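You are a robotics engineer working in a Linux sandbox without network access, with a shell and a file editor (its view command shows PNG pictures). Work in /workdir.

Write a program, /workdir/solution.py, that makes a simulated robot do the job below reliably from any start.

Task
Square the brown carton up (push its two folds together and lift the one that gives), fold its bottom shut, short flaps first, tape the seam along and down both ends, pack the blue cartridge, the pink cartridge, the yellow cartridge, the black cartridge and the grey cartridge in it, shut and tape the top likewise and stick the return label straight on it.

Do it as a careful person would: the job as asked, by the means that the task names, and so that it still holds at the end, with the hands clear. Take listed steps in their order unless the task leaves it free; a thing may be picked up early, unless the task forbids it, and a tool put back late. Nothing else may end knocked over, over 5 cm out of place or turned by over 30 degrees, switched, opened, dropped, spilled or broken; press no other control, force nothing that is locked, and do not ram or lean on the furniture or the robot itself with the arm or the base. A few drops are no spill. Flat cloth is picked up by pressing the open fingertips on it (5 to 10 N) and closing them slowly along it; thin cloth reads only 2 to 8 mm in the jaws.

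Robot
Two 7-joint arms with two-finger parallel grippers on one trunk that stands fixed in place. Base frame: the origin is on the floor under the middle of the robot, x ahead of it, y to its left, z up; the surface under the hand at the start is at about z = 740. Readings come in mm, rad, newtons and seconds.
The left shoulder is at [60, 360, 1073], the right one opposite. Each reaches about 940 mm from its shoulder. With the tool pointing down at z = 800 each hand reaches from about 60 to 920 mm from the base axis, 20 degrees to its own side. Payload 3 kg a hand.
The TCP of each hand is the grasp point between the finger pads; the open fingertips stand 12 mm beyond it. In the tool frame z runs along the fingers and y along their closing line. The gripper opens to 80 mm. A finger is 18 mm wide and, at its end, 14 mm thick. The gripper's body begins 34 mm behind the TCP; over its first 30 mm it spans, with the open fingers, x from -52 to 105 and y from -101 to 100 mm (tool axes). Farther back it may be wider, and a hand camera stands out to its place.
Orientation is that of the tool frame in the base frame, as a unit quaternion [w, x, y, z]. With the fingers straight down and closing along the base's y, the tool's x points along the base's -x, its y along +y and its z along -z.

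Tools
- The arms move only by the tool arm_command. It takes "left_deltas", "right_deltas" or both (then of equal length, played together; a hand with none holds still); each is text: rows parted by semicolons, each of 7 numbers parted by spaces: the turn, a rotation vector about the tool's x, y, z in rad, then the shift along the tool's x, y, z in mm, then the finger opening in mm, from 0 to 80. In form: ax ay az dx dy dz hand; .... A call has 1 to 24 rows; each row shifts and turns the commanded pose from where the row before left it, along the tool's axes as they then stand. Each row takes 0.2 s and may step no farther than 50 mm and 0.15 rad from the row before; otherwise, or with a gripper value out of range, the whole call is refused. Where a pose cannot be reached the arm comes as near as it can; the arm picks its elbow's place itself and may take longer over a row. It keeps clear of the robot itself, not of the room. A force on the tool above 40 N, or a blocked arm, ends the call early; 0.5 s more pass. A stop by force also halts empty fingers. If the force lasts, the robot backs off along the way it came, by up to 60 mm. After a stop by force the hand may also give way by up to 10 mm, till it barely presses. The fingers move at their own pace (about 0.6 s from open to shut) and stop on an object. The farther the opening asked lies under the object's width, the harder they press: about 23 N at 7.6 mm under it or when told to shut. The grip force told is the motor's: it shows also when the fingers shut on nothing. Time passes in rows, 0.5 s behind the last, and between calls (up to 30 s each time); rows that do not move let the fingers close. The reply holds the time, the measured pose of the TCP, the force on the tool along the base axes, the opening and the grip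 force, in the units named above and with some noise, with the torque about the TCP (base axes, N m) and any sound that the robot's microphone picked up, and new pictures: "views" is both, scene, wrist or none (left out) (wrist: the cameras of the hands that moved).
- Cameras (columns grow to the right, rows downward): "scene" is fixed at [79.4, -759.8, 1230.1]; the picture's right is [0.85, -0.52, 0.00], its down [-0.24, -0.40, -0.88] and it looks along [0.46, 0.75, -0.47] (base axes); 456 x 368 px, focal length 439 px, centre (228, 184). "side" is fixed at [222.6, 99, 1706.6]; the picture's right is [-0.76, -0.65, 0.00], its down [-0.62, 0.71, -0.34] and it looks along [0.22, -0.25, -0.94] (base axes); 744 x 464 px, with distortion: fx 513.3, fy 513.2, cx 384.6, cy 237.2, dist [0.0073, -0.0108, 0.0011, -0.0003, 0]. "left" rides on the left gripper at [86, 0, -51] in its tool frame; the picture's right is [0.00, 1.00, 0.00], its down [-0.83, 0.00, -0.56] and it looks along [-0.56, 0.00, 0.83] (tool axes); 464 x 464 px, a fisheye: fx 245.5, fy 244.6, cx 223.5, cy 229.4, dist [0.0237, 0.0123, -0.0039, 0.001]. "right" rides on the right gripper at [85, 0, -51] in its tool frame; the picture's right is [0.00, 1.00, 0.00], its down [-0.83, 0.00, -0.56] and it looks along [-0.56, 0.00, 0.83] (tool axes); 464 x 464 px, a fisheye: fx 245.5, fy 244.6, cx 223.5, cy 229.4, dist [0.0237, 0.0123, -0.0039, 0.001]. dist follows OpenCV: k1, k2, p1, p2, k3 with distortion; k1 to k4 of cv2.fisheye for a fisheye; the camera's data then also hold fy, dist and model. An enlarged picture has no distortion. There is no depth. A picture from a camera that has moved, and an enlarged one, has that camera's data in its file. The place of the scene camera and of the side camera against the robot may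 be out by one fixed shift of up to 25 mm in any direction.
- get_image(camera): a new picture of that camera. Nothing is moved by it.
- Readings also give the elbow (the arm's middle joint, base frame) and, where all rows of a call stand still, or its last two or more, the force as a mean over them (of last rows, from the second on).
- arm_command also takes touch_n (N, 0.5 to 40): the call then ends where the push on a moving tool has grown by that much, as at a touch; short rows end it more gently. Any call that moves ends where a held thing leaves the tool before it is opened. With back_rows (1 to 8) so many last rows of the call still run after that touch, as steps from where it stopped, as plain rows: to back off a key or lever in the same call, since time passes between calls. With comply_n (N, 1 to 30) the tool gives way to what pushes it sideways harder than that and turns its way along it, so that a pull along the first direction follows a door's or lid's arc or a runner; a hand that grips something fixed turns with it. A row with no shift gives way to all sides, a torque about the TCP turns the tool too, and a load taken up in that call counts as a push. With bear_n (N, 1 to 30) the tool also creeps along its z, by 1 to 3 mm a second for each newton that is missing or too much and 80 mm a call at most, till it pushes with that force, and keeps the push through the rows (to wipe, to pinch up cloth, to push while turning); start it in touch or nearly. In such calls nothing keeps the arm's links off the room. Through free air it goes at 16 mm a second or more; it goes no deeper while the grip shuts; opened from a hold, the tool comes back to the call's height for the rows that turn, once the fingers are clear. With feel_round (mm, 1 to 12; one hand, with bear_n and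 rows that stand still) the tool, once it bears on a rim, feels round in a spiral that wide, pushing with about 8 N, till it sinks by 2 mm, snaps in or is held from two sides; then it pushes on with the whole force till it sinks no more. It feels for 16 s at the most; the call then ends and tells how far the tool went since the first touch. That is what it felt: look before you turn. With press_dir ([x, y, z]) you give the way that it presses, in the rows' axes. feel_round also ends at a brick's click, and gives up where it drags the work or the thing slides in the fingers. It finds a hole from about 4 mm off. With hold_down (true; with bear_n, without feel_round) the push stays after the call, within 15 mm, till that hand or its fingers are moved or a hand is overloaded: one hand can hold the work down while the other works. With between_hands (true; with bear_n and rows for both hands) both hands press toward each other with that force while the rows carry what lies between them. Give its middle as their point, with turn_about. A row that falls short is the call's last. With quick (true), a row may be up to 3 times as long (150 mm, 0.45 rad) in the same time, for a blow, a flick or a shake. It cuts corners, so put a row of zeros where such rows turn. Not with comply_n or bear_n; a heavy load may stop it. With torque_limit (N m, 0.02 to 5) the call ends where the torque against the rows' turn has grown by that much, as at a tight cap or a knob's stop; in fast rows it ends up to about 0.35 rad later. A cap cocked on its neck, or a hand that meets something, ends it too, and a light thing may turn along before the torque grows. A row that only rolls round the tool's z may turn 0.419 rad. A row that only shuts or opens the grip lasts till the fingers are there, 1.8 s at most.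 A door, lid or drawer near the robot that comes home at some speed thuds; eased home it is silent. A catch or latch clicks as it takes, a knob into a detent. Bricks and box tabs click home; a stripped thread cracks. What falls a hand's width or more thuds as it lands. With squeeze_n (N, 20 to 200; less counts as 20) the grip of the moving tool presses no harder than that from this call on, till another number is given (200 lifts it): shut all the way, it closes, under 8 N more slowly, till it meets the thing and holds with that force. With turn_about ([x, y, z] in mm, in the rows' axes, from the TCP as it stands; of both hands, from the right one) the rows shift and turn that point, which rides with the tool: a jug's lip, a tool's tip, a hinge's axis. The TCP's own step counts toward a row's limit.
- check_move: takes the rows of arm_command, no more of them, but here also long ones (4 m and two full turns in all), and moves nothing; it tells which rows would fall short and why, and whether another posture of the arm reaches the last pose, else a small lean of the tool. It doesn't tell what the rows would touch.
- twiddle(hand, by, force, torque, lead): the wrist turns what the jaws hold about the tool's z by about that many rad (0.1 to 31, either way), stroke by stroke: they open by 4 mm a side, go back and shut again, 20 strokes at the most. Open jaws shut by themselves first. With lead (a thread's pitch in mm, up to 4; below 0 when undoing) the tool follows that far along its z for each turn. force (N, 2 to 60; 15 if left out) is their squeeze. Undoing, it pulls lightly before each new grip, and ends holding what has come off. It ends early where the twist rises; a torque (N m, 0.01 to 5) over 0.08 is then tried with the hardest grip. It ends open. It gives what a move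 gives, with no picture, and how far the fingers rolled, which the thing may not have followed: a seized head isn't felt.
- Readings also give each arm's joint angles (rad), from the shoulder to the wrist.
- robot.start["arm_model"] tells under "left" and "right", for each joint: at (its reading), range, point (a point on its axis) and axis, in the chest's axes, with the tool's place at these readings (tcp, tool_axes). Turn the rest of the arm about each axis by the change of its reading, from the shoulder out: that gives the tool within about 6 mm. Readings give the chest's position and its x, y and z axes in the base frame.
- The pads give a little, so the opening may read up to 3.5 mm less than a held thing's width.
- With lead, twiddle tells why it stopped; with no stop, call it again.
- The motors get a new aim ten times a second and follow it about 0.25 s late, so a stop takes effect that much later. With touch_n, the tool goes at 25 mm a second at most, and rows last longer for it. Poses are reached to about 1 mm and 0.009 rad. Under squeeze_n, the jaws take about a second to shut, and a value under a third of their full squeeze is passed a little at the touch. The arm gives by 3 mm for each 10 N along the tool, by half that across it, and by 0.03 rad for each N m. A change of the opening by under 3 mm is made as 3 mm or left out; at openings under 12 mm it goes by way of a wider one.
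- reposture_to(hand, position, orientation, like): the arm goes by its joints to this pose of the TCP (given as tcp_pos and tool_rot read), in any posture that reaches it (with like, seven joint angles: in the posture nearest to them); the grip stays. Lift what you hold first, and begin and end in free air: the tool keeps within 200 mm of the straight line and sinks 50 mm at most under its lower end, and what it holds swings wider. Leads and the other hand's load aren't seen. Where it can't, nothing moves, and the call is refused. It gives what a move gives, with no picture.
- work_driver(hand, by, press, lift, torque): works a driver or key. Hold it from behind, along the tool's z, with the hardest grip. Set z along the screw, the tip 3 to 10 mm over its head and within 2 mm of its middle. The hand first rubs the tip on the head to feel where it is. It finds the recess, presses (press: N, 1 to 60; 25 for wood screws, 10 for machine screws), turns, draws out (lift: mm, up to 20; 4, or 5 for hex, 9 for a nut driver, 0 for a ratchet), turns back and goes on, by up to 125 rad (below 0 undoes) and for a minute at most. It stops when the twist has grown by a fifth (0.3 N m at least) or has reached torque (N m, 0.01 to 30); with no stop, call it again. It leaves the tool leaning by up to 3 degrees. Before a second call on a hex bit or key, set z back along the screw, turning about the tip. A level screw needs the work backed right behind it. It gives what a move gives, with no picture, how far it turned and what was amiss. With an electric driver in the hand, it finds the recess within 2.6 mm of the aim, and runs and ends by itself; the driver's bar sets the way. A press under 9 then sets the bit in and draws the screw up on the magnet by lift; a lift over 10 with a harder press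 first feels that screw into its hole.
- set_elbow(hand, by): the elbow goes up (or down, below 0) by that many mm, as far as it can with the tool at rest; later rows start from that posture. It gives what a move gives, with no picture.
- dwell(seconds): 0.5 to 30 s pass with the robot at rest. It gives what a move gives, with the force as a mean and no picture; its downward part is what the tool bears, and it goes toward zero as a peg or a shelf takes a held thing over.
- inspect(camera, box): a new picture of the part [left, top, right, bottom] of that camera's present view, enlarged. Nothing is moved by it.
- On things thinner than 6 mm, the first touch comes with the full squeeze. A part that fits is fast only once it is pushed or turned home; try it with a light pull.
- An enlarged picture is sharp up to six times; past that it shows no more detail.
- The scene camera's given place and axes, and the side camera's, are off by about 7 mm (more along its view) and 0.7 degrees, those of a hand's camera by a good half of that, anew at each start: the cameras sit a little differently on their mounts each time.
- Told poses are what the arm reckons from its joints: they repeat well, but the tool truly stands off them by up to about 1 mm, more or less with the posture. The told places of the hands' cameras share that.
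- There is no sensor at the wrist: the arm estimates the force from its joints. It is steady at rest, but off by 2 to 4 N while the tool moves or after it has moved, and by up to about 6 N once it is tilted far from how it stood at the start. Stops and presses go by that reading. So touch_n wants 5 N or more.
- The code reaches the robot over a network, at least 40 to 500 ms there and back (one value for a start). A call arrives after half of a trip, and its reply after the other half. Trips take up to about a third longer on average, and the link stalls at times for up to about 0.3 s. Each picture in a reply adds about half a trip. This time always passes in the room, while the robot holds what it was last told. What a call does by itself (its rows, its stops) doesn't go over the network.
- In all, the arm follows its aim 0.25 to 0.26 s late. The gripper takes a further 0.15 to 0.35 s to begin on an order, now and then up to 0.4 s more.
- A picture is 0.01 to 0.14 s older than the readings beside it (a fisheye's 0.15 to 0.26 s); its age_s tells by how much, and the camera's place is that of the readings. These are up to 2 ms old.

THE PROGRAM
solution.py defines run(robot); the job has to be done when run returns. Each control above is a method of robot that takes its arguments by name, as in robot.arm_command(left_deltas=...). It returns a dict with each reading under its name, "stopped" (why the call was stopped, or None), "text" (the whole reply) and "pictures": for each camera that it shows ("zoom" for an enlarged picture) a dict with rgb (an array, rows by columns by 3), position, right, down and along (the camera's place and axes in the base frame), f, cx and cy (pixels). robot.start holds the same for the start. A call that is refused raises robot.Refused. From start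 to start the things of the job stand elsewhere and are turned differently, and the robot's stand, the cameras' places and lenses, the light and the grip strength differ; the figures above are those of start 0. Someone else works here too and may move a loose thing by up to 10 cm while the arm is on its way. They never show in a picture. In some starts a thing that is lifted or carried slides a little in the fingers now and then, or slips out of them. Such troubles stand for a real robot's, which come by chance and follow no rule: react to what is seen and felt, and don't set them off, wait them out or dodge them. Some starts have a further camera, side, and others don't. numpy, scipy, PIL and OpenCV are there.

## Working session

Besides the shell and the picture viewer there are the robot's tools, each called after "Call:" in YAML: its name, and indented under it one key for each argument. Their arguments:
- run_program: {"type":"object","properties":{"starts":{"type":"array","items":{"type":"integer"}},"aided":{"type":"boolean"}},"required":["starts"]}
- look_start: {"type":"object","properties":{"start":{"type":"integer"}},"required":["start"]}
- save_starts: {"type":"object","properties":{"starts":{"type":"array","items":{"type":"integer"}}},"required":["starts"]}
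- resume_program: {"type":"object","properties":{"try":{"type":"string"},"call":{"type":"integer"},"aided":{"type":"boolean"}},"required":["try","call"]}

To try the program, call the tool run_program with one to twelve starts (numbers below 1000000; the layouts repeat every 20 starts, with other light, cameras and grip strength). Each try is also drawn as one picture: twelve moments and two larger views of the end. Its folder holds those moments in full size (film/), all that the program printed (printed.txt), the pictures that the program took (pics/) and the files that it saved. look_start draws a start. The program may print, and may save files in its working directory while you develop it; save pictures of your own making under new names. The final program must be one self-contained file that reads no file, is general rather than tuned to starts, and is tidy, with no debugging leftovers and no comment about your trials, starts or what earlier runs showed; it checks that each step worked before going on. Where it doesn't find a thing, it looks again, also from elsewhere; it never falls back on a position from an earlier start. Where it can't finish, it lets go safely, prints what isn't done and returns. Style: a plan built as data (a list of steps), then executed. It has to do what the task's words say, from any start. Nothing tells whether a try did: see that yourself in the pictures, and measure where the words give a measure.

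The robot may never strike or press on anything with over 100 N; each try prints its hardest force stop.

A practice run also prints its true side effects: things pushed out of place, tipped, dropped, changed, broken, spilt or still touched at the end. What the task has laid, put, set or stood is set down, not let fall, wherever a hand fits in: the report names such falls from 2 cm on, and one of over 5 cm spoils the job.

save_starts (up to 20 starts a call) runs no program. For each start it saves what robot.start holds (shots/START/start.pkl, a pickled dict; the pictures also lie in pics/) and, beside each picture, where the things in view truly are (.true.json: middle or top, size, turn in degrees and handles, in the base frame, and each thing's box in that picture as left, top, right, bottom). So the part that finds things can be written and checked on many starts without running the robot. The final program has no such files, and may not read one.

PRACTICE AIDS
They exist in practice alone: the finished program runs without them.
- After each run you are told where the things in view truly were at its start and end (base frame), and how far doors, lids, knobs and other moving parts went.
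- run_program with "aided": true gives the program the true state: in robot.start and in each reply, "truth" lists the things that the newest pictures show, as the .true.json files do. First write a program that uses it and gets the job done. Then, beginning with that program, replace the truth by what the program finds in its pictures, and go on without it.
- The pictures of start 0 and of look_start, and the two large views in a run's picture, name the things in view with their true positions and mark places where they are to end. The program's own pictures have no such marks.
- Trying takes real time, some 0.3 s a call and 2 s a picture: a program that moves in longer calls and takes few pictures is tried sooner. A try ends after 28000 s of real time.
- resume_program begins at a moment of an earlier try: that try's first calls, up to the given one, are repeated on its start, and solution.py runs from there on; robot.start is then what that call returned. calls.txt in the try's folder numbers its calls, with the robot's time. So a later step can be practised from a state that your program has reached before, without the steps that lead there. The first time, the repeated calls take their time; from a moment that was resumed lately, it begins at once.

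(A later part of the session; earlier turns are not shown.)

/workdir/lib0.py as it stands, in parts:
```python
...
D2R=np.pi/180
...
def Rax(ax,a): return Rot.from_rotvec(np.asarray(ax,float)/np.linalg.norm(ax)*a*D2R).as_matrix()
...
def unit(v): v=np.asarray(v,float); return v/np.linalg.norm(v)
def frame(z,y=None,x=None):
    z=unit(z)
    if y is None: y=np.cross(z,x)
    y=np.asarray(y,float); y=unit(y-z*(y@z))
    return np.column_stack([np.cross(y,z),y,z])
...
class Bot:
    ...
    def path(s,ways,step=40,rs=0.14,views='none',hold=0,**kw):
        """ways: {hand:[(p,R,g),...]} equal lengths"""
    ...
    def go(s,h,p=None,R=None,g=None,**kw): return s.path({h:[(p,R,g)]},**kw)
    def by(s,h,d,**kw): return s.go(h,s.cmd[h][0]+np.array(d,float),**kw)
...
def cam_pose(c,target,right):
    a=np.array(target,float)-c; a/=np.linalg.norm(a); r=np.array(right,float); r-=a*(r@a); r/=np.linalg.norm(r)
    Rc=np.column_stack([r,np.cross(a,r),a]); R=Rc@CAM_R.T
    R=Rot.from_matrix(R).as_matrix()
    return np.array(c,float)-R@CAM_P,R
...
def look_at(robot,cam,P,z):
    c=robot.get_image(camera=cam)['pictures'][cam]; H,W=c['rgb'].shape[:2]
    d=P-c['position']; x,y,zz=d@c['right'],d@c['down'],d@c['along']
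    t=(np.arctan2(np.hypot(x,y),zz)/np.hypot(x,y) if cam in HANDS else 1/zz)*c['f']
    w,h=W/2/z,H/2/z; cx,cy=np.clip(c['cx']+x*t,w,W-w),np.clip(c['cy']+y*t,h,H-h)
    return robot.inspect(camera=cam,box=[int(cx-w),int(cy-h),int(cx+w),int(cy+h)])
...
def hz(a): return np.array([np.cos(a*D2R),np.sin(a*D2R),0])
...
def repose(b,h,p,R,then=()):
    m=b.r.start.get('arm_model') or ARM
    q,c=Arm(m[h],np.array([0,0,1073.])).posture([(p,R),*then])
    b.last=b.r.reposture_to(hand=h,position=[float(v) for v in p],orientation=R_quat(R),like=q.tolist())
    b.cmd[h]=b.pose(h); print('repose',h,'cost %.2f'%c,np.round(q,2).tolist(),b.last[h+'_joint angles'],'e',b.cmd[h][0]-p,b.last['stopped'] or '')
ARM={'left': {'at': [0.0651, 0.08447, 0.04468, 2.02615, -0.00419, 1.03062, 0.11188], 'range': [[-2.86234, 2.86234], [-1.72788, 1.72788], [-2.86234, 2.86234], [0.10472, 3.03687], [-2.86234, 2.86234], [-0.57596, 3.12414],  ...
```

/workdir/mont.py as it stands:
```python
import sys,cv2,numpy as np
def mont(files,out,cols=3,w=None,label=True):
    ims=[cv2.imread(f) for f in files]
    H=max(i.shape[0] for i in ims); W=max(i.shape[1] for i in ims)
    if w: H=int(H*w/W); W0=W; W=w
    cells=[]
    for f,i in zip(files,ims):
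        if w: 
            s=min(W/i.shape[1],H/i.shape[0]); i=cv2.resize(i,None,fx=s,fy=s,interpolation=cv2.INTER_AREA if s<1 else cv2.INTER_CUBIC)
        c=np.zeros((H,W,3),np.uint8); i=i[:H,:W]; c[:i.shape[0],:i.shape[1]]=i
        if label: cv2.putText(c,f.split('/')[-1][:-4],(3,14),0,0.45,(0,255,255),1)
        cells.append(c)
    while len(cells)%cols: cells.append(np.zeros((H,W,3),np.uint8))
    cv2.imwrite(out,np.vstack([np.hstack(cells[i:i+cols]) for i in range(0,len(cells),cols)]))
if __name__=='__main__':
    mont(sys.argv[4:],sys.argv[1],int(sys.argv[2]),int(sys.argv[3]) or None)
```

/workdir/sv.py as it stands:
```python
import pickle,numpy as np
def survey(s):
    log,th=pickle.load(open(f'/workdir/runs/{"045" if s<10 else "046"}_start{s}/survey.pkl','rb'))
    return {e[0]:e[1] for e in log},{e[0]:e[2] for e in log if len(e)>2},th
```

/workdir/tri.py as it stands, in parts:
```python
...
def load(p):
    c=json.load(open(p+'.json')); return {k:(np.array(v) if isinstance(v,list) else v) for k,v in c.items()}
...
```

View /workdir/v/m.png

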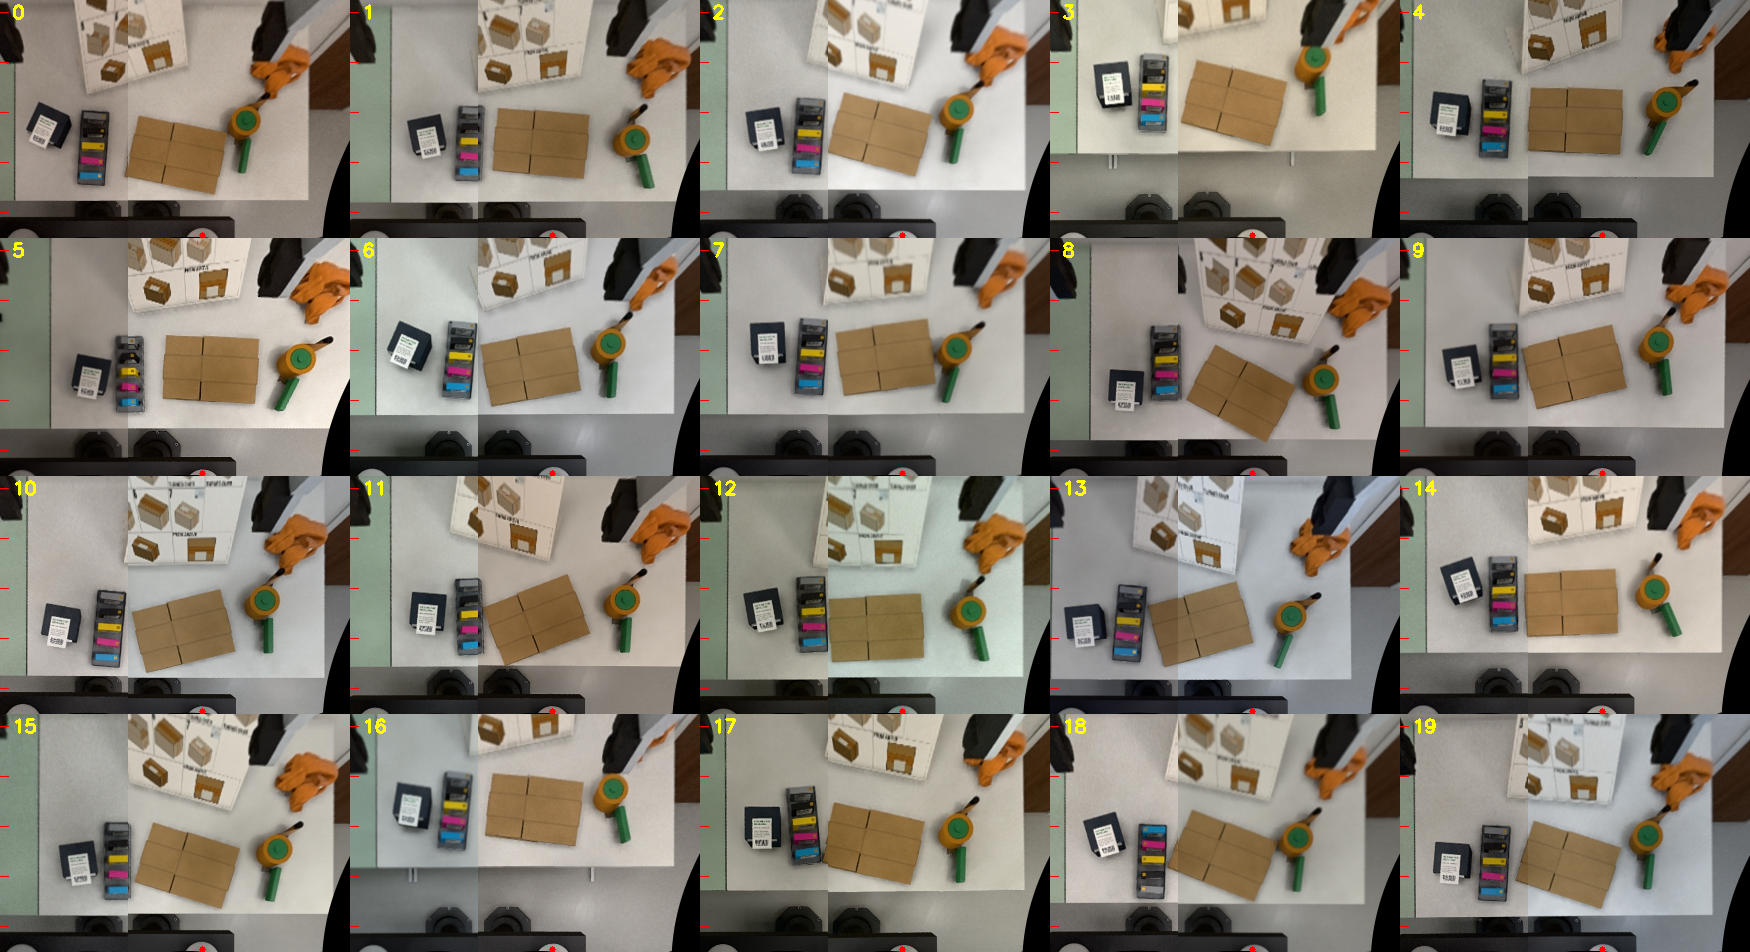

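```bash
cd /workdir
cat > bik.py <<'E'
from lib0 import *
class BArm:
    def __init__(s,h):
        m=ARM[h]; chest=np.array([0,0,1073.])
        s.at=np.array(m['at']); s.pt=np.array(m['point'])+chest; s.ax=np.array([unit(a) for a in m['axis']])
        s.tcp=np.array(m['tcp'])+chest; s.R=np.array(m['tool_axes']).T; s.lo,s.hi=np.array(m['range']).T
        s.K=np.array([np.cross(np.eye(3),a) for a in s.ax]); s.KK=s.K@s.K
    def fk(s,q):
        n=len(q); R=np.tile(np.eye(3),(n,1,1)); t=np.zeros((n,3)); pts=[];axs=[]; a=(q-s.at)[...,None,None]
        Rs=np.eye(3)+np.sin(a)*s.K+(1-np.cos(a))*s.KK
        for i in range(7):
            pts.append(R@s.pt[i]+t); axs.append(R@s.ax[i]); R=R@Rs[:,i]; t=pts[-1]-R@s.pt[i]
        return R@s.tcp+t,R@s.R,np.stack(pts,1),np.stack(axs,1)
    def cost(s,q):
        near=np.maximum(0,.6-(q-s.lo))-np.maximum(0,.6-(s.hi-q)); g=-6*near; g[:,2]+=q[:,2]*.2
        return 3*(near**2).sum(1)+.1*q[:,2]**2,g
    def ik(s,p,R,q,it=40):
        for k in range(it):
            P,RR,pts,axs=s.fk(q); e=np.c_[(p-P)/300,Rot.from_matrix(R@RR.transpose(0,2,1)).as_rotvec()]
            Jt=np.concatenate([np.cross(axs,P[:,None]-pts)/300,axs],2); J=Jt.transpose(0,2,1); Ji=Jt@np.linalg.inv(J@Jt+1e-3*np.eye(6))
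            dq=(Ji@e[...,None]-(k<it-4)*.25*(np.eye(7)-Ji@J)@s.cost(q)[1][...,None])[...,0]
            q=np.clip(q+dq*np.minimum(1,.4/(np.abs(dq).max(1,keepdims=True)+1e-9)),s.lo+.02,s.hi-.02)
        return q,s.cost(q)[0]+100*np.linalg.norm(e,axis=1),pts
def segd(P,a,b):
    d=b-a; t=np.clip(((P-a)*d).sum(-1)/((d*d).sum(-1)+1e-9),0,1); return np.linalg.norm(P-a-t[...,None]*d,axis=-1)
E
cat > t.py <<'E'
from bik import *
import sys
A=BArm('right')
def stroke(C,psi,l1=-30,l2=65):
    d=hz(psi+90); zt=hz(psi); o=[]
    for s,z,ln in((-125,-38,l1),(-110,12,-5),(-40,12,5),(40,12,5),(100,12,10),(125,12,l2*.6),(125,-38,l2),(150,-38,l2-25)):
        R=Rax(np.cross(Z,d),ln)@frame(zt,x=Z); o.append((C+d*s+Z*z-R@np.array([-169,-32,1.]),R))
    return o
psis=list(range(-30,200,10))
for top in (849,921):
  for y in (-320,-230,-140):
    print('top',top,'y',y,'   ',' '.join('%4d'%p for p in psis))
    for x in (370,420,470,520,570,620,670):
        seeds=[(q3,q5,q7) for q3 in(0,) for q5 in(-2,0,2) for q7 in(-2.6,-.8,1)]
        S=[stroke(np.array([x,y,top]),p) for p in psis for _ in seeds]
        q=np.array([[np.arctan2(y+360,x-60),.3,a,2,b,1.5,c] for p in psis for a,b,c in seeds],float); worst=np.zeros(len(q))
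        for k in range(len(S[0])):
            p=np.array([s[k][0] for s in S]); R=np.array([s[k][1] for s in S]); q0=q
            q,c,pts=A.ik(p,R,q,40 if k==0 else 14)
            col=0
            for loc,r in(((115,0,0),15),((55,0,0),15),((0,100,-65),30),((0,-100,-65),30),((0,0,-65),40),((95,0,-65),25),((0,0,-160),50)):
                P=p+R@np.array(loc,float)
                dd=[segd(P,np.array([60,-360,740.]),np.array([60,-360,1073.]))-105,segd(P,pts[:,0],pts[:,3])-75]
                if loc[2]>-100: dd.append(segd(P,pts[:,3],pts[:,4])-55)
                col=np.maximum(col,np.maximum(0,r+10-np.min(dd,0)))
            worst=np.maximum(worst,c+col*.1)
        w=worst.reshape(len(psis),-1).min(1)
        print('          x',x,'   ',' '.join('%4.1f'%v if v<3 else '   .' for v in w))
E
time python3 t.py
```

```text
top 849 y -320      -30  -20  -10    0   10   20   30   40   50   60   70   80   90  100  110  120  130  140  150  160  170  180  190
          x 370        .    .    .    .    .    .    .    .    .    .    .    .    .    .    .  0.9  0.0  0.0  0.7  1.1  1.4  1.7  1.7
          x 420        .    .    .    .    .    .    .    .    .    .    .    .    .    .    .  0.0  0.0  0.3  1.3  1.9  2.3  2.7  2.7
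          x 470        .    .    .    .    .    .    .    .    .    .    .    .    .    .  2.3  0.0  0.0  0.6  1.9  3.0    .    .    .
          x 520        .    .    .    .    .    .    .    .    .    .    .    .    .    .  0.0  0.1  1.1    .    .    .    .    .    .
          x 570        .    .    .    .    .    .    .    .    .    .    .  0.7  0.3  0.7    .    .    .    .    .    .    .    .    .
          x 620      2.6    .    .    .    .    .    .  2.9  1.0  0.8  0.7  0.4    .    .    .    .    .    .    .    .    .    .    .
          x 670      1.0  1.2    .    .    .    .    .  1.0  0.5  0.5  1.6    .    .    .    .    .    .    .    .    .    .    .    .
top 849 y -230      -30  -20  -10    0   10   20   30   40   50   60   70   80   90  100  110  120  130  140  150  160  170  180  190
          x 370        .    .    .    .    .    .    .    .    .    .    .    .    .    .    .    .    .  0.0  0.0  0.5  1.2  1.6  2.0
          x 420        .    .    .    .    .    .    .    .    .    .    .    .    .    .    .    .  0.1  0.0  0.0  1.1  2.1  2.6    .
          x 470        .    .    .    .    .    .    .    .    .    .    .    .    .    .    .  2.5  0.0  0.0  0.4  1.9    .    .    .
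          x 520        .    .    .    .    .    .    .    .    .    .    .    .  2.3  1.9  1.8  0.1  1.7    .    .    .    .    .    .
          x 570        .    .    .    .    .    .    .    .    .    .    .  1.0  0.6  0.3    .    .    .    .    .    .    .    .    .
          x 620      0.8    .    .    .    .    .    .    .  1.4  0.8  0.7  0.6    .    .    .    .    .    .    .    .    .    .    .
          x 670      0.5  0.8    .    .    .    .    .    .  0.8  0.4  0.4    .    .    .    .    .    .    .    .    .    .    .    .
top 849 y -140      -30  -20  -10    0   10   20   30   40   50   60   70   80   90  100  110  120  130  140  150  160  170  180  190
          x 370        .    .    .    .    .    .    .    .    .    .    .    .    .    .    .    .    .    .  0.0  0.0  0.5  1.5  2.3
          x 420        .    .    .    .    .    .    .    .    .    .    .    .    .    .    .    .    .  0.0  0.0  0.0  1.2  2.5    .
          x 470        .    .    .    .    .    .    .    .    .    .    .    .    .    .    .    .  0.1  0.1  1.1    .    .    .    .
          x 520        .    .    .    .    .    .    .    .    .    .    .    .    .  0.8  0.4  0.3    .    .    .    .    .    .    .
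          x 570      0.8  1.0    .    .    .    .    .    .    .  1.7  1.0  0.9  0.7  0.4    .    .    .    .    .    .    .    .    .
          x 620      0.5  0.7  1.2    .    .    .    .    .    .  1.0  0.5  0.5  1.4    .    .    .    .    .    .    .    .    .    .
          x 670        .  0.4  0.7    .    .    .    .    .  1.2  0.5  0.3    .    .    .    .    .    .    .    .    .    .    .    .
top 921 y -320      -30  -20  -10    0   10   20   30   40   50   60   70   80   90  100  110  120  130  140  150  160  170  180  190
          x 370        .    .    .    .    .    .    .    .    .    .    .    .    .    .    .  0.9  0.5  1.7  2.6    .    .    .    .
          x 420        .    .    .    .    .    .    .    .    .    .    .    .    .    .    .  0.1  0.3  1.7  2.9    .    .    .    .
          x 470        .    .    .    .    .    .    .    .    .    .    .    .    .    .  2.4  0.0  0.3  1.6    .    .    .    .    .
          x 520        .    .    .    .    .    .    .    .    .    .    .    .    .    .  0.0  0.1  0.9  1.7    .    .    .    .    .
          x 570      1.8    .    .    .    .    .    .    .    .    .    .  1.6  0.5  0.2    .    .    .    .    .    .    .    .    .
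          x 620      1.5    .    .    .    .    .    .    .  1.2    .  1.0  0.6    .    .    .    .    .    .    .    .    .    .    .
          x 670      1.2    .    .    .    .    .    .  1.3  0.7  0.7  0.6    .    .    .    .    .    .    .    .    .    .    .    .
top 921 y -230      -30  -20  -10    0   10   20   30   40   50   60   70   80   90  100  110  120  130  140  150  160  170  180  190
          x 370        .    .    .    .    .    .    .    .    .    .    .    .    .    .    .    .    .  0.1  0.9  2.1    .    .    .
          x 420        .    .    .    .    .    .    .    .    .    .    .    .    .    .    .    .  0.1  0.0  1.1  2.6    .    .    .
          x 470        .    .    .    .    .    .    .    .    .    .    .    .    .    .    .  2.5  0.0  0.4  1.2  3.0    .    .    .
          x 520        .    .    .    .    .    .    .    .    .    .    .    .    .  2.1  1.9  0.1  0.2    .    .    .    .    .    .
          x 570      2.3  1.8    .    .    .    .    .    .    .    .    .    .  0.9  0.4  2.5    .    .    .    .    .    .    .    .
          x 620      0.8    .    .    .    .    .    .    .  1.7  1.0  1.6  0.8  0.5    .    .    .    .    .    .    .    .    .    .
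          x 670      0.5  2.8    .    .    .    .    .    .  1.0  0.6  0.6    .    .    .    .    .    .    .    .    .    .    .    .
top 921 y -140      -30  -20  -10    0   10   20   30   40   50   60   70   80   90  100  110  120  130  140  150  160  170  180  190
          x 370        .    .    .    .    .    .    .    .    .    .    .    .    .    .    .    .    .    .  0.0  0.3  1.8    .    .
          x 420        .    .    .    .    .    .    .    .    .    .    .    .    .    .    .    .    .  0.1  0.1  0.6  2.3    .    .
          x 470        .    .    .    .    .    .    .    .    .    .    .    .    .    .    .    .  0.2  0.0  0.7  1.3    .    .    .
          x 520        .    .  1.8    .    .    .    .    .    .    .    .    .    .    .  0.6  0.2    .    .    .    .    .    .    .
          x 570      1.0  1.0    .    .    .    .    .    .    .    .    .    .  2.8  0.6    .    .    .    .    .    .    .    .    .
          x 620      0.6  0.7    .    .    .    .    .    .    .  1.2  0.7  0.8  0.6    .    .    .    .    .    .    .    .    .    .
          x 670      0.3  0.5    .    .    .    .    .    .    .  0.7  0.4  2.4    .    .    .    .    .    .    .    .    .    .    .
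real	0m12.517s
user	0m12.520s
sys	0m0.074s
```

```bash
cd /workdir
cat > exp27.py <<'E'
def run(robot):
    b=Bot(robot); b.verbose=False
    L=np.array([496,255,815.]); a=hz(-25); s=np.cross(Z,a)
    b.path({'left':[cam_pose(L-a*30+s*200+Z*60,L-Z*20,-a)+(80,)]}) if 0 else None
    repose(b,'left',*cam_pose(L-a*40+s*230+Z*130,L-Z*20,a)); look_at(robot,'left',L-Z*20,2.5)
    b.by('left',Z*100); repose(b,'left',*cam_pose(L-a*170+Z*200,L-Z*20,s)); look_at(robot,'left',L-Z*20,2.5)
    look_at(robot,'scene',L,6); look_at(robot,'side',L,6)
    r=robot.get_image(camera='left'); print([t for t in r['truth'] if 'label' in t['name']])
E
cat lib0.py exp27.py > solution.py
```

```text
(no output)
```

Call:
run_program:
  starts: [0]
  aided: true

```text
start 0: the program ran to its end; ended at 13 s after 12 calls; force stops 0; side effects: none; picture: runs/047_start0/film.png
truly, at the start (base frame, mm): brown carton middle [444.0, -182.0, 742.0], turned -102.0 degrees; blue cartridge middle [345.0, 84.0, 764.0], turned -92.0 degrees; brown carton inside top [400.0, -173.0, 818.0], turned -102.0 degrees; pink cartridge middle [400.0, 80.0, 764.0], turned -97.0 degrees; yellow cartridge middle [456.0, 77.0, 764.0], turned -93.0 degrees; black cartridge middle [512.0, 73.0, 764.0], turned -91.0 degrees; grey cartridge middle [568.0, 69.0, 764.0], turned -96.0 degrees; return label middle [496.0, 255.0, 815.0], turned -115.0 degrees; label feeder middle [526.0, 241.0, 777.0], turned -115.0 degrees; brown carton left top flap middle [534.0, -165.0, 748.0], turned to 0.0 degrees (shut 90.0, open 0.0); brown carton front top flap middle [531.0, -200.0, 742.0], turned to 0.0 degrees (shut 90.0, open 0.0); brown carton left wall middle [451.0, -148.0, 748.0], turned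 to 2.0 degrees (shut 90.0, open 0.0); brown carton back top flap middle [501.0, -347.0, 751.0], turned to 0.0 degrees (shut 90.0, open 0.0); brown carton back wall middle [414.0, -329.0, 751.0], turned to 178.0 degrees (shut 90.0, open 0.0); brown carton right top flap middle [490.0, -381.0, 744.0], turned to -0.0 degrees (shut 90.0, open 0.0); brown carton left bottom flap middle [368.0, -131.0, 748.0], turned to 0.0 degrees (shut 90.0, open 0.0)
truly, at the end (base frame, mm): brown carton middle [444.0, -182.0, 742.0], turned -102.0 degrees; blue cartridge middle [345.0, 84.0, 764.0], turned -92.0 degrees; brown carton inside top [400.0, -173.0, 818.0], turned -102.0 degrees; pink cartridge middle [400.0, 80.0, 764.0], turned -97.0 degrees; yellow cartridge middle [456.0, 77.0, 764.0], turned -93.0 degrees; black cartridge middle [512.0, 73.0, 764.0], turned -91.0 degrees; grey cartridge middle [568.0, 69.0, 764.0], turned -96.0 degrees; return label middle [496.0, 255.0, 815.0], turned -115.0 degrees; label feeder middle [526.0, 241.0, 777.0], turned -115.0 degrees; cartridge tray middle [456.0, 77.0, 747.0], turned -94.0 degrees; brown carton left top flap middle [534.0, -165.0, 748.0], turned to 0.0 degrees (shut 90.0, open 0.0); brown carton front top flap middle [531.0, -200.0, 742.0], turned to 0.0 degrees (shut 90.0, open 0.0); brown carton left wall middle [451.0, -148.0, 748.0], turned to 2.0 degrees (shut 90.0, open 0.0); brown carton back top flap middle [501.0, -347.0, 751.0], turned to 0.0 degrees (shut 90.0, open 0.0); brown carton back wall middle [414.0, -329.0, 751.0], turned to 178.0 degrees (shut 90.0, open 0.0); brown carton right top flap middle [490.0, -381.0, 744.0], turned to -0.0 degrees (shut 90.0, open 0.0)
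truly, parts that move: brown carton left top flap turns from 90 (shut) to 0 (open) degrees: 0 at the start, 0 to 0 on the way, 0 at the end; brown carton front top flap turns from 90 (shut) to 0 (open) degrees: 0 at the start, 0 to 0 on the way, 0 at the end; brown carton left wall turns from 90 (shut) to 0 (open) degrees: 2 at the start, 2 to 2 on the way, 2 at the end; brown carton back top flap turns from 90 (shut) to 0 (open) degrees: 0 at the start, 0 to 0 on the way, 0 at the end; brown carton back wall turns from 90 (shut) to 0 (open) degrees: 178 at the start, 178 to 178 on the way, 178 at the end; brown carton right top flap turns from 90 (shut) to 0 (open) degrees: -0 at the start, -0 to -0 on the way, -0 at the end; brown carton left bottom flap turns from 90 (shut) to 0 (open) degrees: 0 at the start, 0 to 0 on the way, 0 at the end
repose left cost 0.00 [-0.17, 0.05, 0.01, 2.39, 0.51, 0.89, -2.43] [-0.168, 0.052, 0.002, 2.391, 0.506, 0.892, -2.429] e [0.  0.  0.1] 
repose left cost 0.42 [0.18, -0.42, 0.01, 2.81, 0.03, 0.69, -0.27] [0.178, -0.421, 0.01, 2.812, 0.031, 0.691, -0.271] e [0.3 0.4 0.1] 
[{'name': 'return label', 'centre': [496.0, 255.0, 815.0], 'size': [64.0, 100.0, 0.0], 'yaw': -115.0, 'tilt': 0, 'foot_top_z': [814.0, 816.0]}, {'name': 'label feeder', 'centre': [526.0, 241.0, 777.0], 'size': [120.0, 118.0, 75.0], 'yaw': -115.0, 'tilt': 0, 'foot_top_z': [740.0, 815.0]}]
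```

```bash
cd /workdir; d=$(ls -d runs/* | tail -1); python3 mont.py v/m.png 2 800 $d/pics/*zoom.png
```

```text
(no output)
```

View /workdir/v/m.png

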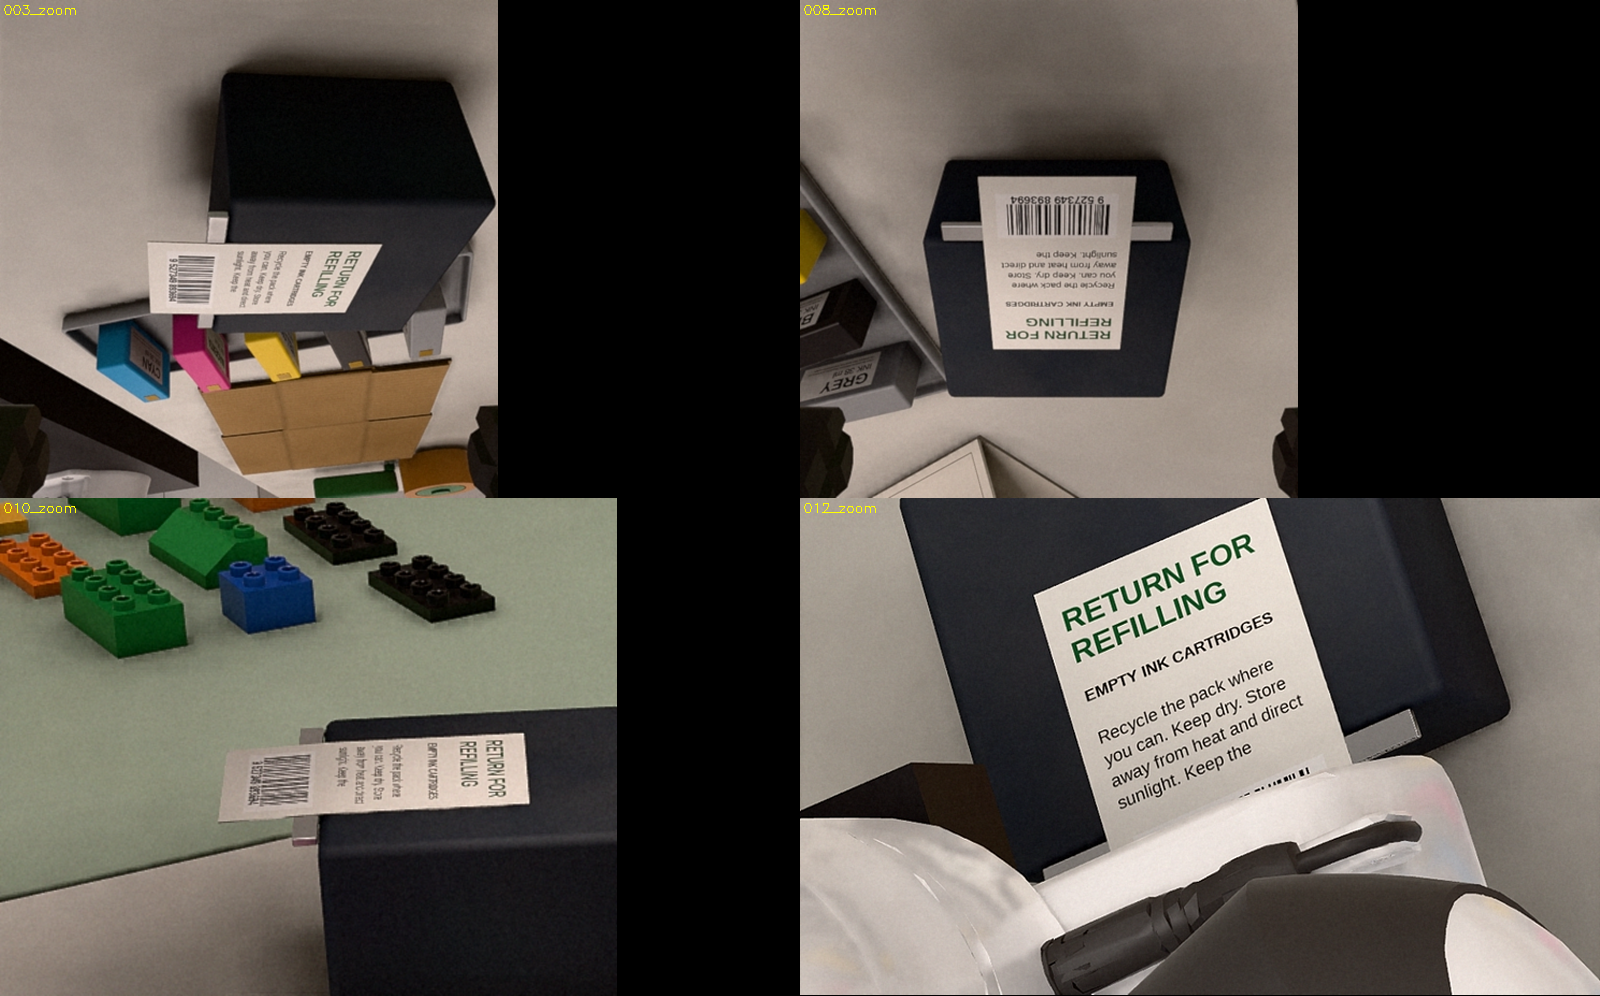

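```bash
cd /workdir; cat > t.py <<'E'
from sv import *; from tri import *
import glob,json
names={}
for s in range(20):
    for n,t in survey(s)[2].items(): names.setdefault(n,t)
for f in glob.glob('shots/*/pics/*.true.json'):
    for t in json.load(open(f))['things']: names.setdefault(t['name'],t)
print([n for n in names if 'flap' not in n and 'wall' not in n]); print(names['brown carton inside'],names['carton leaflet'])
np.set_printoptions(precision=1,suppress=True)
hz=lambda a:np.array([np.cos(np.radians(a)),np.sin(np.radians(a)),0])
L=np.array([496,255,815.]); a=hz(-25); s=hz(65); k=464/498
c1=load('runs/047_start0/pics/003_zoom'); c2=load('runs/047_start0/pics/008_zoom')
for n,p1,p2 in(('near-left',(147,241),(1136,177)),('near-right',(152,311),(978,177)),('far-left',(382,245),(1121,349)),('lip-left-front',(208,214),(1172,224)),('lip back',(228,214),(1173,240))):
    P,e=tri([(c1,p1[0]*k,p1[1]*k),(c2,(p2[0]-800)*k,p2[1]*k)]); print(n,(P-L)@a,(P-L)@s,P[2],e)
E
python3 t.py
cat > exp28.py <<'E'
def run(robot):
    b=Bot(robot); b.verbose=True
    L=np.array([496,255,815.]); a=hz(-25); s=np.cross(Z,a)
    def P(al,z,eps,g): return L+a*al+Z*z,frame(a*np.cos(eps*D2R)-Z*np.sin(eps*D2R),x=-s),g
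    def see():
        look_at(robot,'scene',L,5); r=robot.get_image(camera='left'); print([(t['centre'],t['yaw'],t['tilt'],t['foot_top_z']) for t in r['truth'] if 'label' in t['name']])
    repose(b,'left',*P(-70,120,60,30)[:2],then=[P(-45,0,60,30)[:2]])
    b.go('left',*P(-65,25,60,40)); b.go('left',*P(-46,3,60,40),step=8,hold=2); see()
    for g in (20,10,0): b.go('left',g=g,hold=4); see()
    b.go('left',*P(-46,15,60,0),step=4,hold=2); see()
    b.go('left',*P(-36,45,60,0),step=4,hold=2); see()
    b.go('left',*P(-16,110,60,0),step=8,hold=2); see()
E
cat lib0.py exp28.py > solution.py
```

```text
['brown carton', 'blue cartridge', 'brown carton inside', 'pink cartridge', 'yellow cartridge', 'black cartridge', 'grey cartridge', 'return label', 'label feeder', 'cartridge tray', 'green tape gun', 'carton leaflet']
{'name': 'brown carton inside', 'top': [400.0, -173.0, 818.0], 'size': [208.0, 138.0], 'yaw': -102.0} {'name': 'carton leaflet', 'centre': [828.0, -72.0, 873.0], 'size': [420.0, 193.0, 265.0], 'yaw': -74.0, 'tilt': 0, 'foot_top_z': [740.0, 1005.0]}
near-left -47.72388955929713 33.101723280544945 811.35575387045 [1.4, 1.4]
near-right -46.76496024607028 -29.330734025032573 810.1393008299639 [1.5, 1.5]
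far-left 48.45651313393477 34.027952569543615 813.4332221822923 [1.3, 1.3]
lip-left-front -24.585321524560733 50.323846163861944 810.5437293318954 [1.3, 1.3]
lip back -17.056412478064775 51.58906717799381 811.4633671297048 [1.1, 1.1]
```

Call:
run_program:
  starts: [0]
  aided: true

```text
start 0: the program ran to its end; ended at 37 s after 30 calls; force stops 0; side effects: return label is still touched; picture: runs/048_start0/film.png
truly, at the start (base frame, mm): brown carton middle [444.0, -182.0, 742.0], turned -102.0 degrees; blue cartridge middle [345.0, 84.0, 764.0], turned -92.0 degrees; brown carton inside top [400.0, -173.0, 818.0], turned -102.0 degrees; pink cartridge middle [400.0, 80.0, 764.0], turned -97.0 degrees; yellow cartridge middle [456.0, 77.0, 764.0], turned -93.0 degrees; black cartridge middle [512.0, 73.0, 764.0], turned -91.0 degrees; grey cartridge middle [568.0, 69.0, 764.0], turned -96.0 degrees; return label middle [496.0, 255.0, 815.0], turned -115.0 degrees; label feeder middle [526.0, 241.0, 777.0], turned -115.0 degrees; brown carton left top flap middle [534.0, -165.0, 748.0], turned to 0.0 degrees (shut 90.0, open 0.0); brown carton front top flap middle [531.0, -200.0, 742.0], turned to 0.0 degrees (shut 90.0, open 0.0); brown carton left wall middle [451.0, -148.0, 748.0], turned to 2.0 degrees (shut 90.0, open 0.0); brown carton back top flap middle [501.0, -347.0, 751.0], turned to 0.0 degrees (shut 90.0, open 0.0); brown carton back wall middle [414.0, -329.0, 751.0], turned to 178.0 degrees (shut 90.0, open 0.0); brown carton right top flap middle [490.0, -381.0, 744.0], turned to -0.0 degrees (shut 90.0, open 0.0); brown carton left bottom flap middle [368.0, -131.0, 748.0], turned to 0.0 degrees (shut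 90.0, open 0.0)
truly, at the end (base frame, mm): blue cartridge middle [345.0, 84.0, 764.0], turned -92.0 degrees; brown carton inside top [400.0, -173.0, 818.0], turned -102.0 degrees; pink cartridge middle [400.0, 80.0, 764.0], turned -97.0 degrees; yellow cartridge middle [456.0, 77.0, 764.0], turned -93.0 degrees; black cartridge middle [512.0, 73.0, 764.0], turned -91.0 degrees; grey cartridge middle [568.0, 69.0, 764.0], turned -96.0 degrees; return label middle [502.0, 252.0, 878.0], turned -115.0 degrees; label feeder middle [526.0, 241.0, 777.0], turned -115.0 degrees; cartridge tray middle [456.0, 77.0, 747.0], turned -94.0 degrees; brown carton left top flap middle [534.0, -165.0, 748.0], turned to 0.0 degrees (shut 90.0, open 0.0); brown carton front top flap middle [531.0, -200.0, 742.0], turned to 0.0 degrees (shut 90.0, open 0.0); brown carton left wall middle [451.0, -148.0, 748.0], turned to 2.0 degrees (shut 90.0, open 0.0); brown carton back top flap middle [501.0, -347.0, 751.0], turned to 0.0 degrees (shut 90.0, open 0.0); brown carton back wall middle [414.0, -329.0, 751.0], turned to 178.0 degrees (shut 90.0, open 0.0); brown carton right top flap middle [490.0, -381.0, 744.0], turned to -0.0 degrees (shut 90.0, open 0.0); brown carton left bottom flap middle [368.0, -131.0, 748.0], turned to 0.0 degrees (shut 90.0, open 0.0)
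truly, parts that move: brown carton left top flap turns from 90 (shut) to 0 (open) degrees: 0 at the start, 0 to 0 on the way, 0 at the end; brown carton front top flap turns from 90 (shut) to 0 (open) degrees: 0 at the start, 0 to 0 on the way, 0 at the end; brown carton left wall turns from 90 (shut) to 0 (open) degrees: 2 at the start, 2 to 2 on the way, 2 at the end; brown carton back top flap turns from 90 (shut) to 0 (open) degrees: 0 at the start, 0 to 0 on the way, 0 at the end; brown carton back wall turns from 90 (shut) to 0 (open) degrees: 178 at the start, 178 to 178 on the way, 178 at the end; brown carton right top flap turns from 90 (shut) to 0 (open) degrees: -0 at the start, -0 to -0 on the way, -0 at the end; brown carton left bottom flap turns from 90 (shut) to 0 (open) degrees: 0 at the start, 0 to 0 on the way, 0 at the end
repose left cost 0.63 [0.29, -0.28, 0.13, 2.89, 1.47, 0.04, 0.11] [0.265, -0.283, 0.164, 2.892, 1.463, 0.047, 0.119] e [-0.1  0.3  0. ] 
l [437.3 281.8 840.9] e [ 0.2 -0.7  0.9] F [-1.7  1.1  0. ] g 40.0 
l [454.5 273.7 818.1] e [ 0.2 -0.7  0.1] F [-0.7  1.6  0.9] g 40.0 
[([496.0, 255.0, 815.0], -115.0, 0, [814.0, 816.0]), ([526.0, 241.0, 777.0], -115.0, 0, [740.0, 815.0])]
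l [455.9 273.3 820.4] e [ 1.6 -1.1  2.4] F [1.6 0.1 5. ] g 21.1 
[([496.0, 255.0, 815.0], -115.0, 0, [814.0, 816.0]), ([526.0, 241.0, 777.0], -115.0, 0, [740.0, 815.0])]
l [455.3 273.2 822. ] e [ 1.  -1.2  4. ] er [-0.4 -1.1 -0.1] F [-1.2  1.3  8.7] g 15.9 
[([496.0, 255.0, 816.0], -115.0, 0, [815.0, 816.0]), ([526.0, 241.0, 777.0], -115.0, 0, [740.0, 815.0])]
l [455.1 273.9 823.5] e [ 0.8 -0.5  5.5] er [-0.4 -1.  -0.2] F [-2.3  2.2 13. ] g 14.1 
[([496.0, 255.0, 817.0], -115.0, 0, [815.0, 818.0]), ([526.0, 241.0, 777.0], -115.0, 0, [740.0, 815.0])]
l [455.6 274.  834. ] e [ 1.3 -0.4  4. ] er [-0.5 -0.9 -0.1] F [1.1 0.8 8. ] g 6.5 
[([497.0, 254.0, 823.0], -115.0, 0, [815.0, 831.0]), ([526.0, 241.0, 777.0], -115.0, 0, [740.0, 815.0])]
l [464.3 269.8 860.3] e [ 0.9 -0.4  0.3] F [-0.7  0.2 -0.8] g 0.3 
[([501.0, 252.0, 837.0], -115.0, 25, [815.0, 859.0]), ([526.0, 241.0, 777.0], -115.0, 0, [740.0, 815.0])]
l [481.7 261.4 924.6] e [ 0.2 -0.4 -0.4] F [-0.8  1.6 -2.2] g 0.3 
[([502.0, 252.0, 878.0], -115.0, 65, [833.0, 923.0]), ([526.0, 241.0, 777.0], -115.0, 0, [740.0, 815.0])]
```

```bash
cd /workdir; d=$(ls -d runs/* | tail -1); python3 mont.py v/m.png 4 450 $d/pics/*zoom.png $(ls $d/pics/*left.png | tail -1)
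```

```text
(no output)
```

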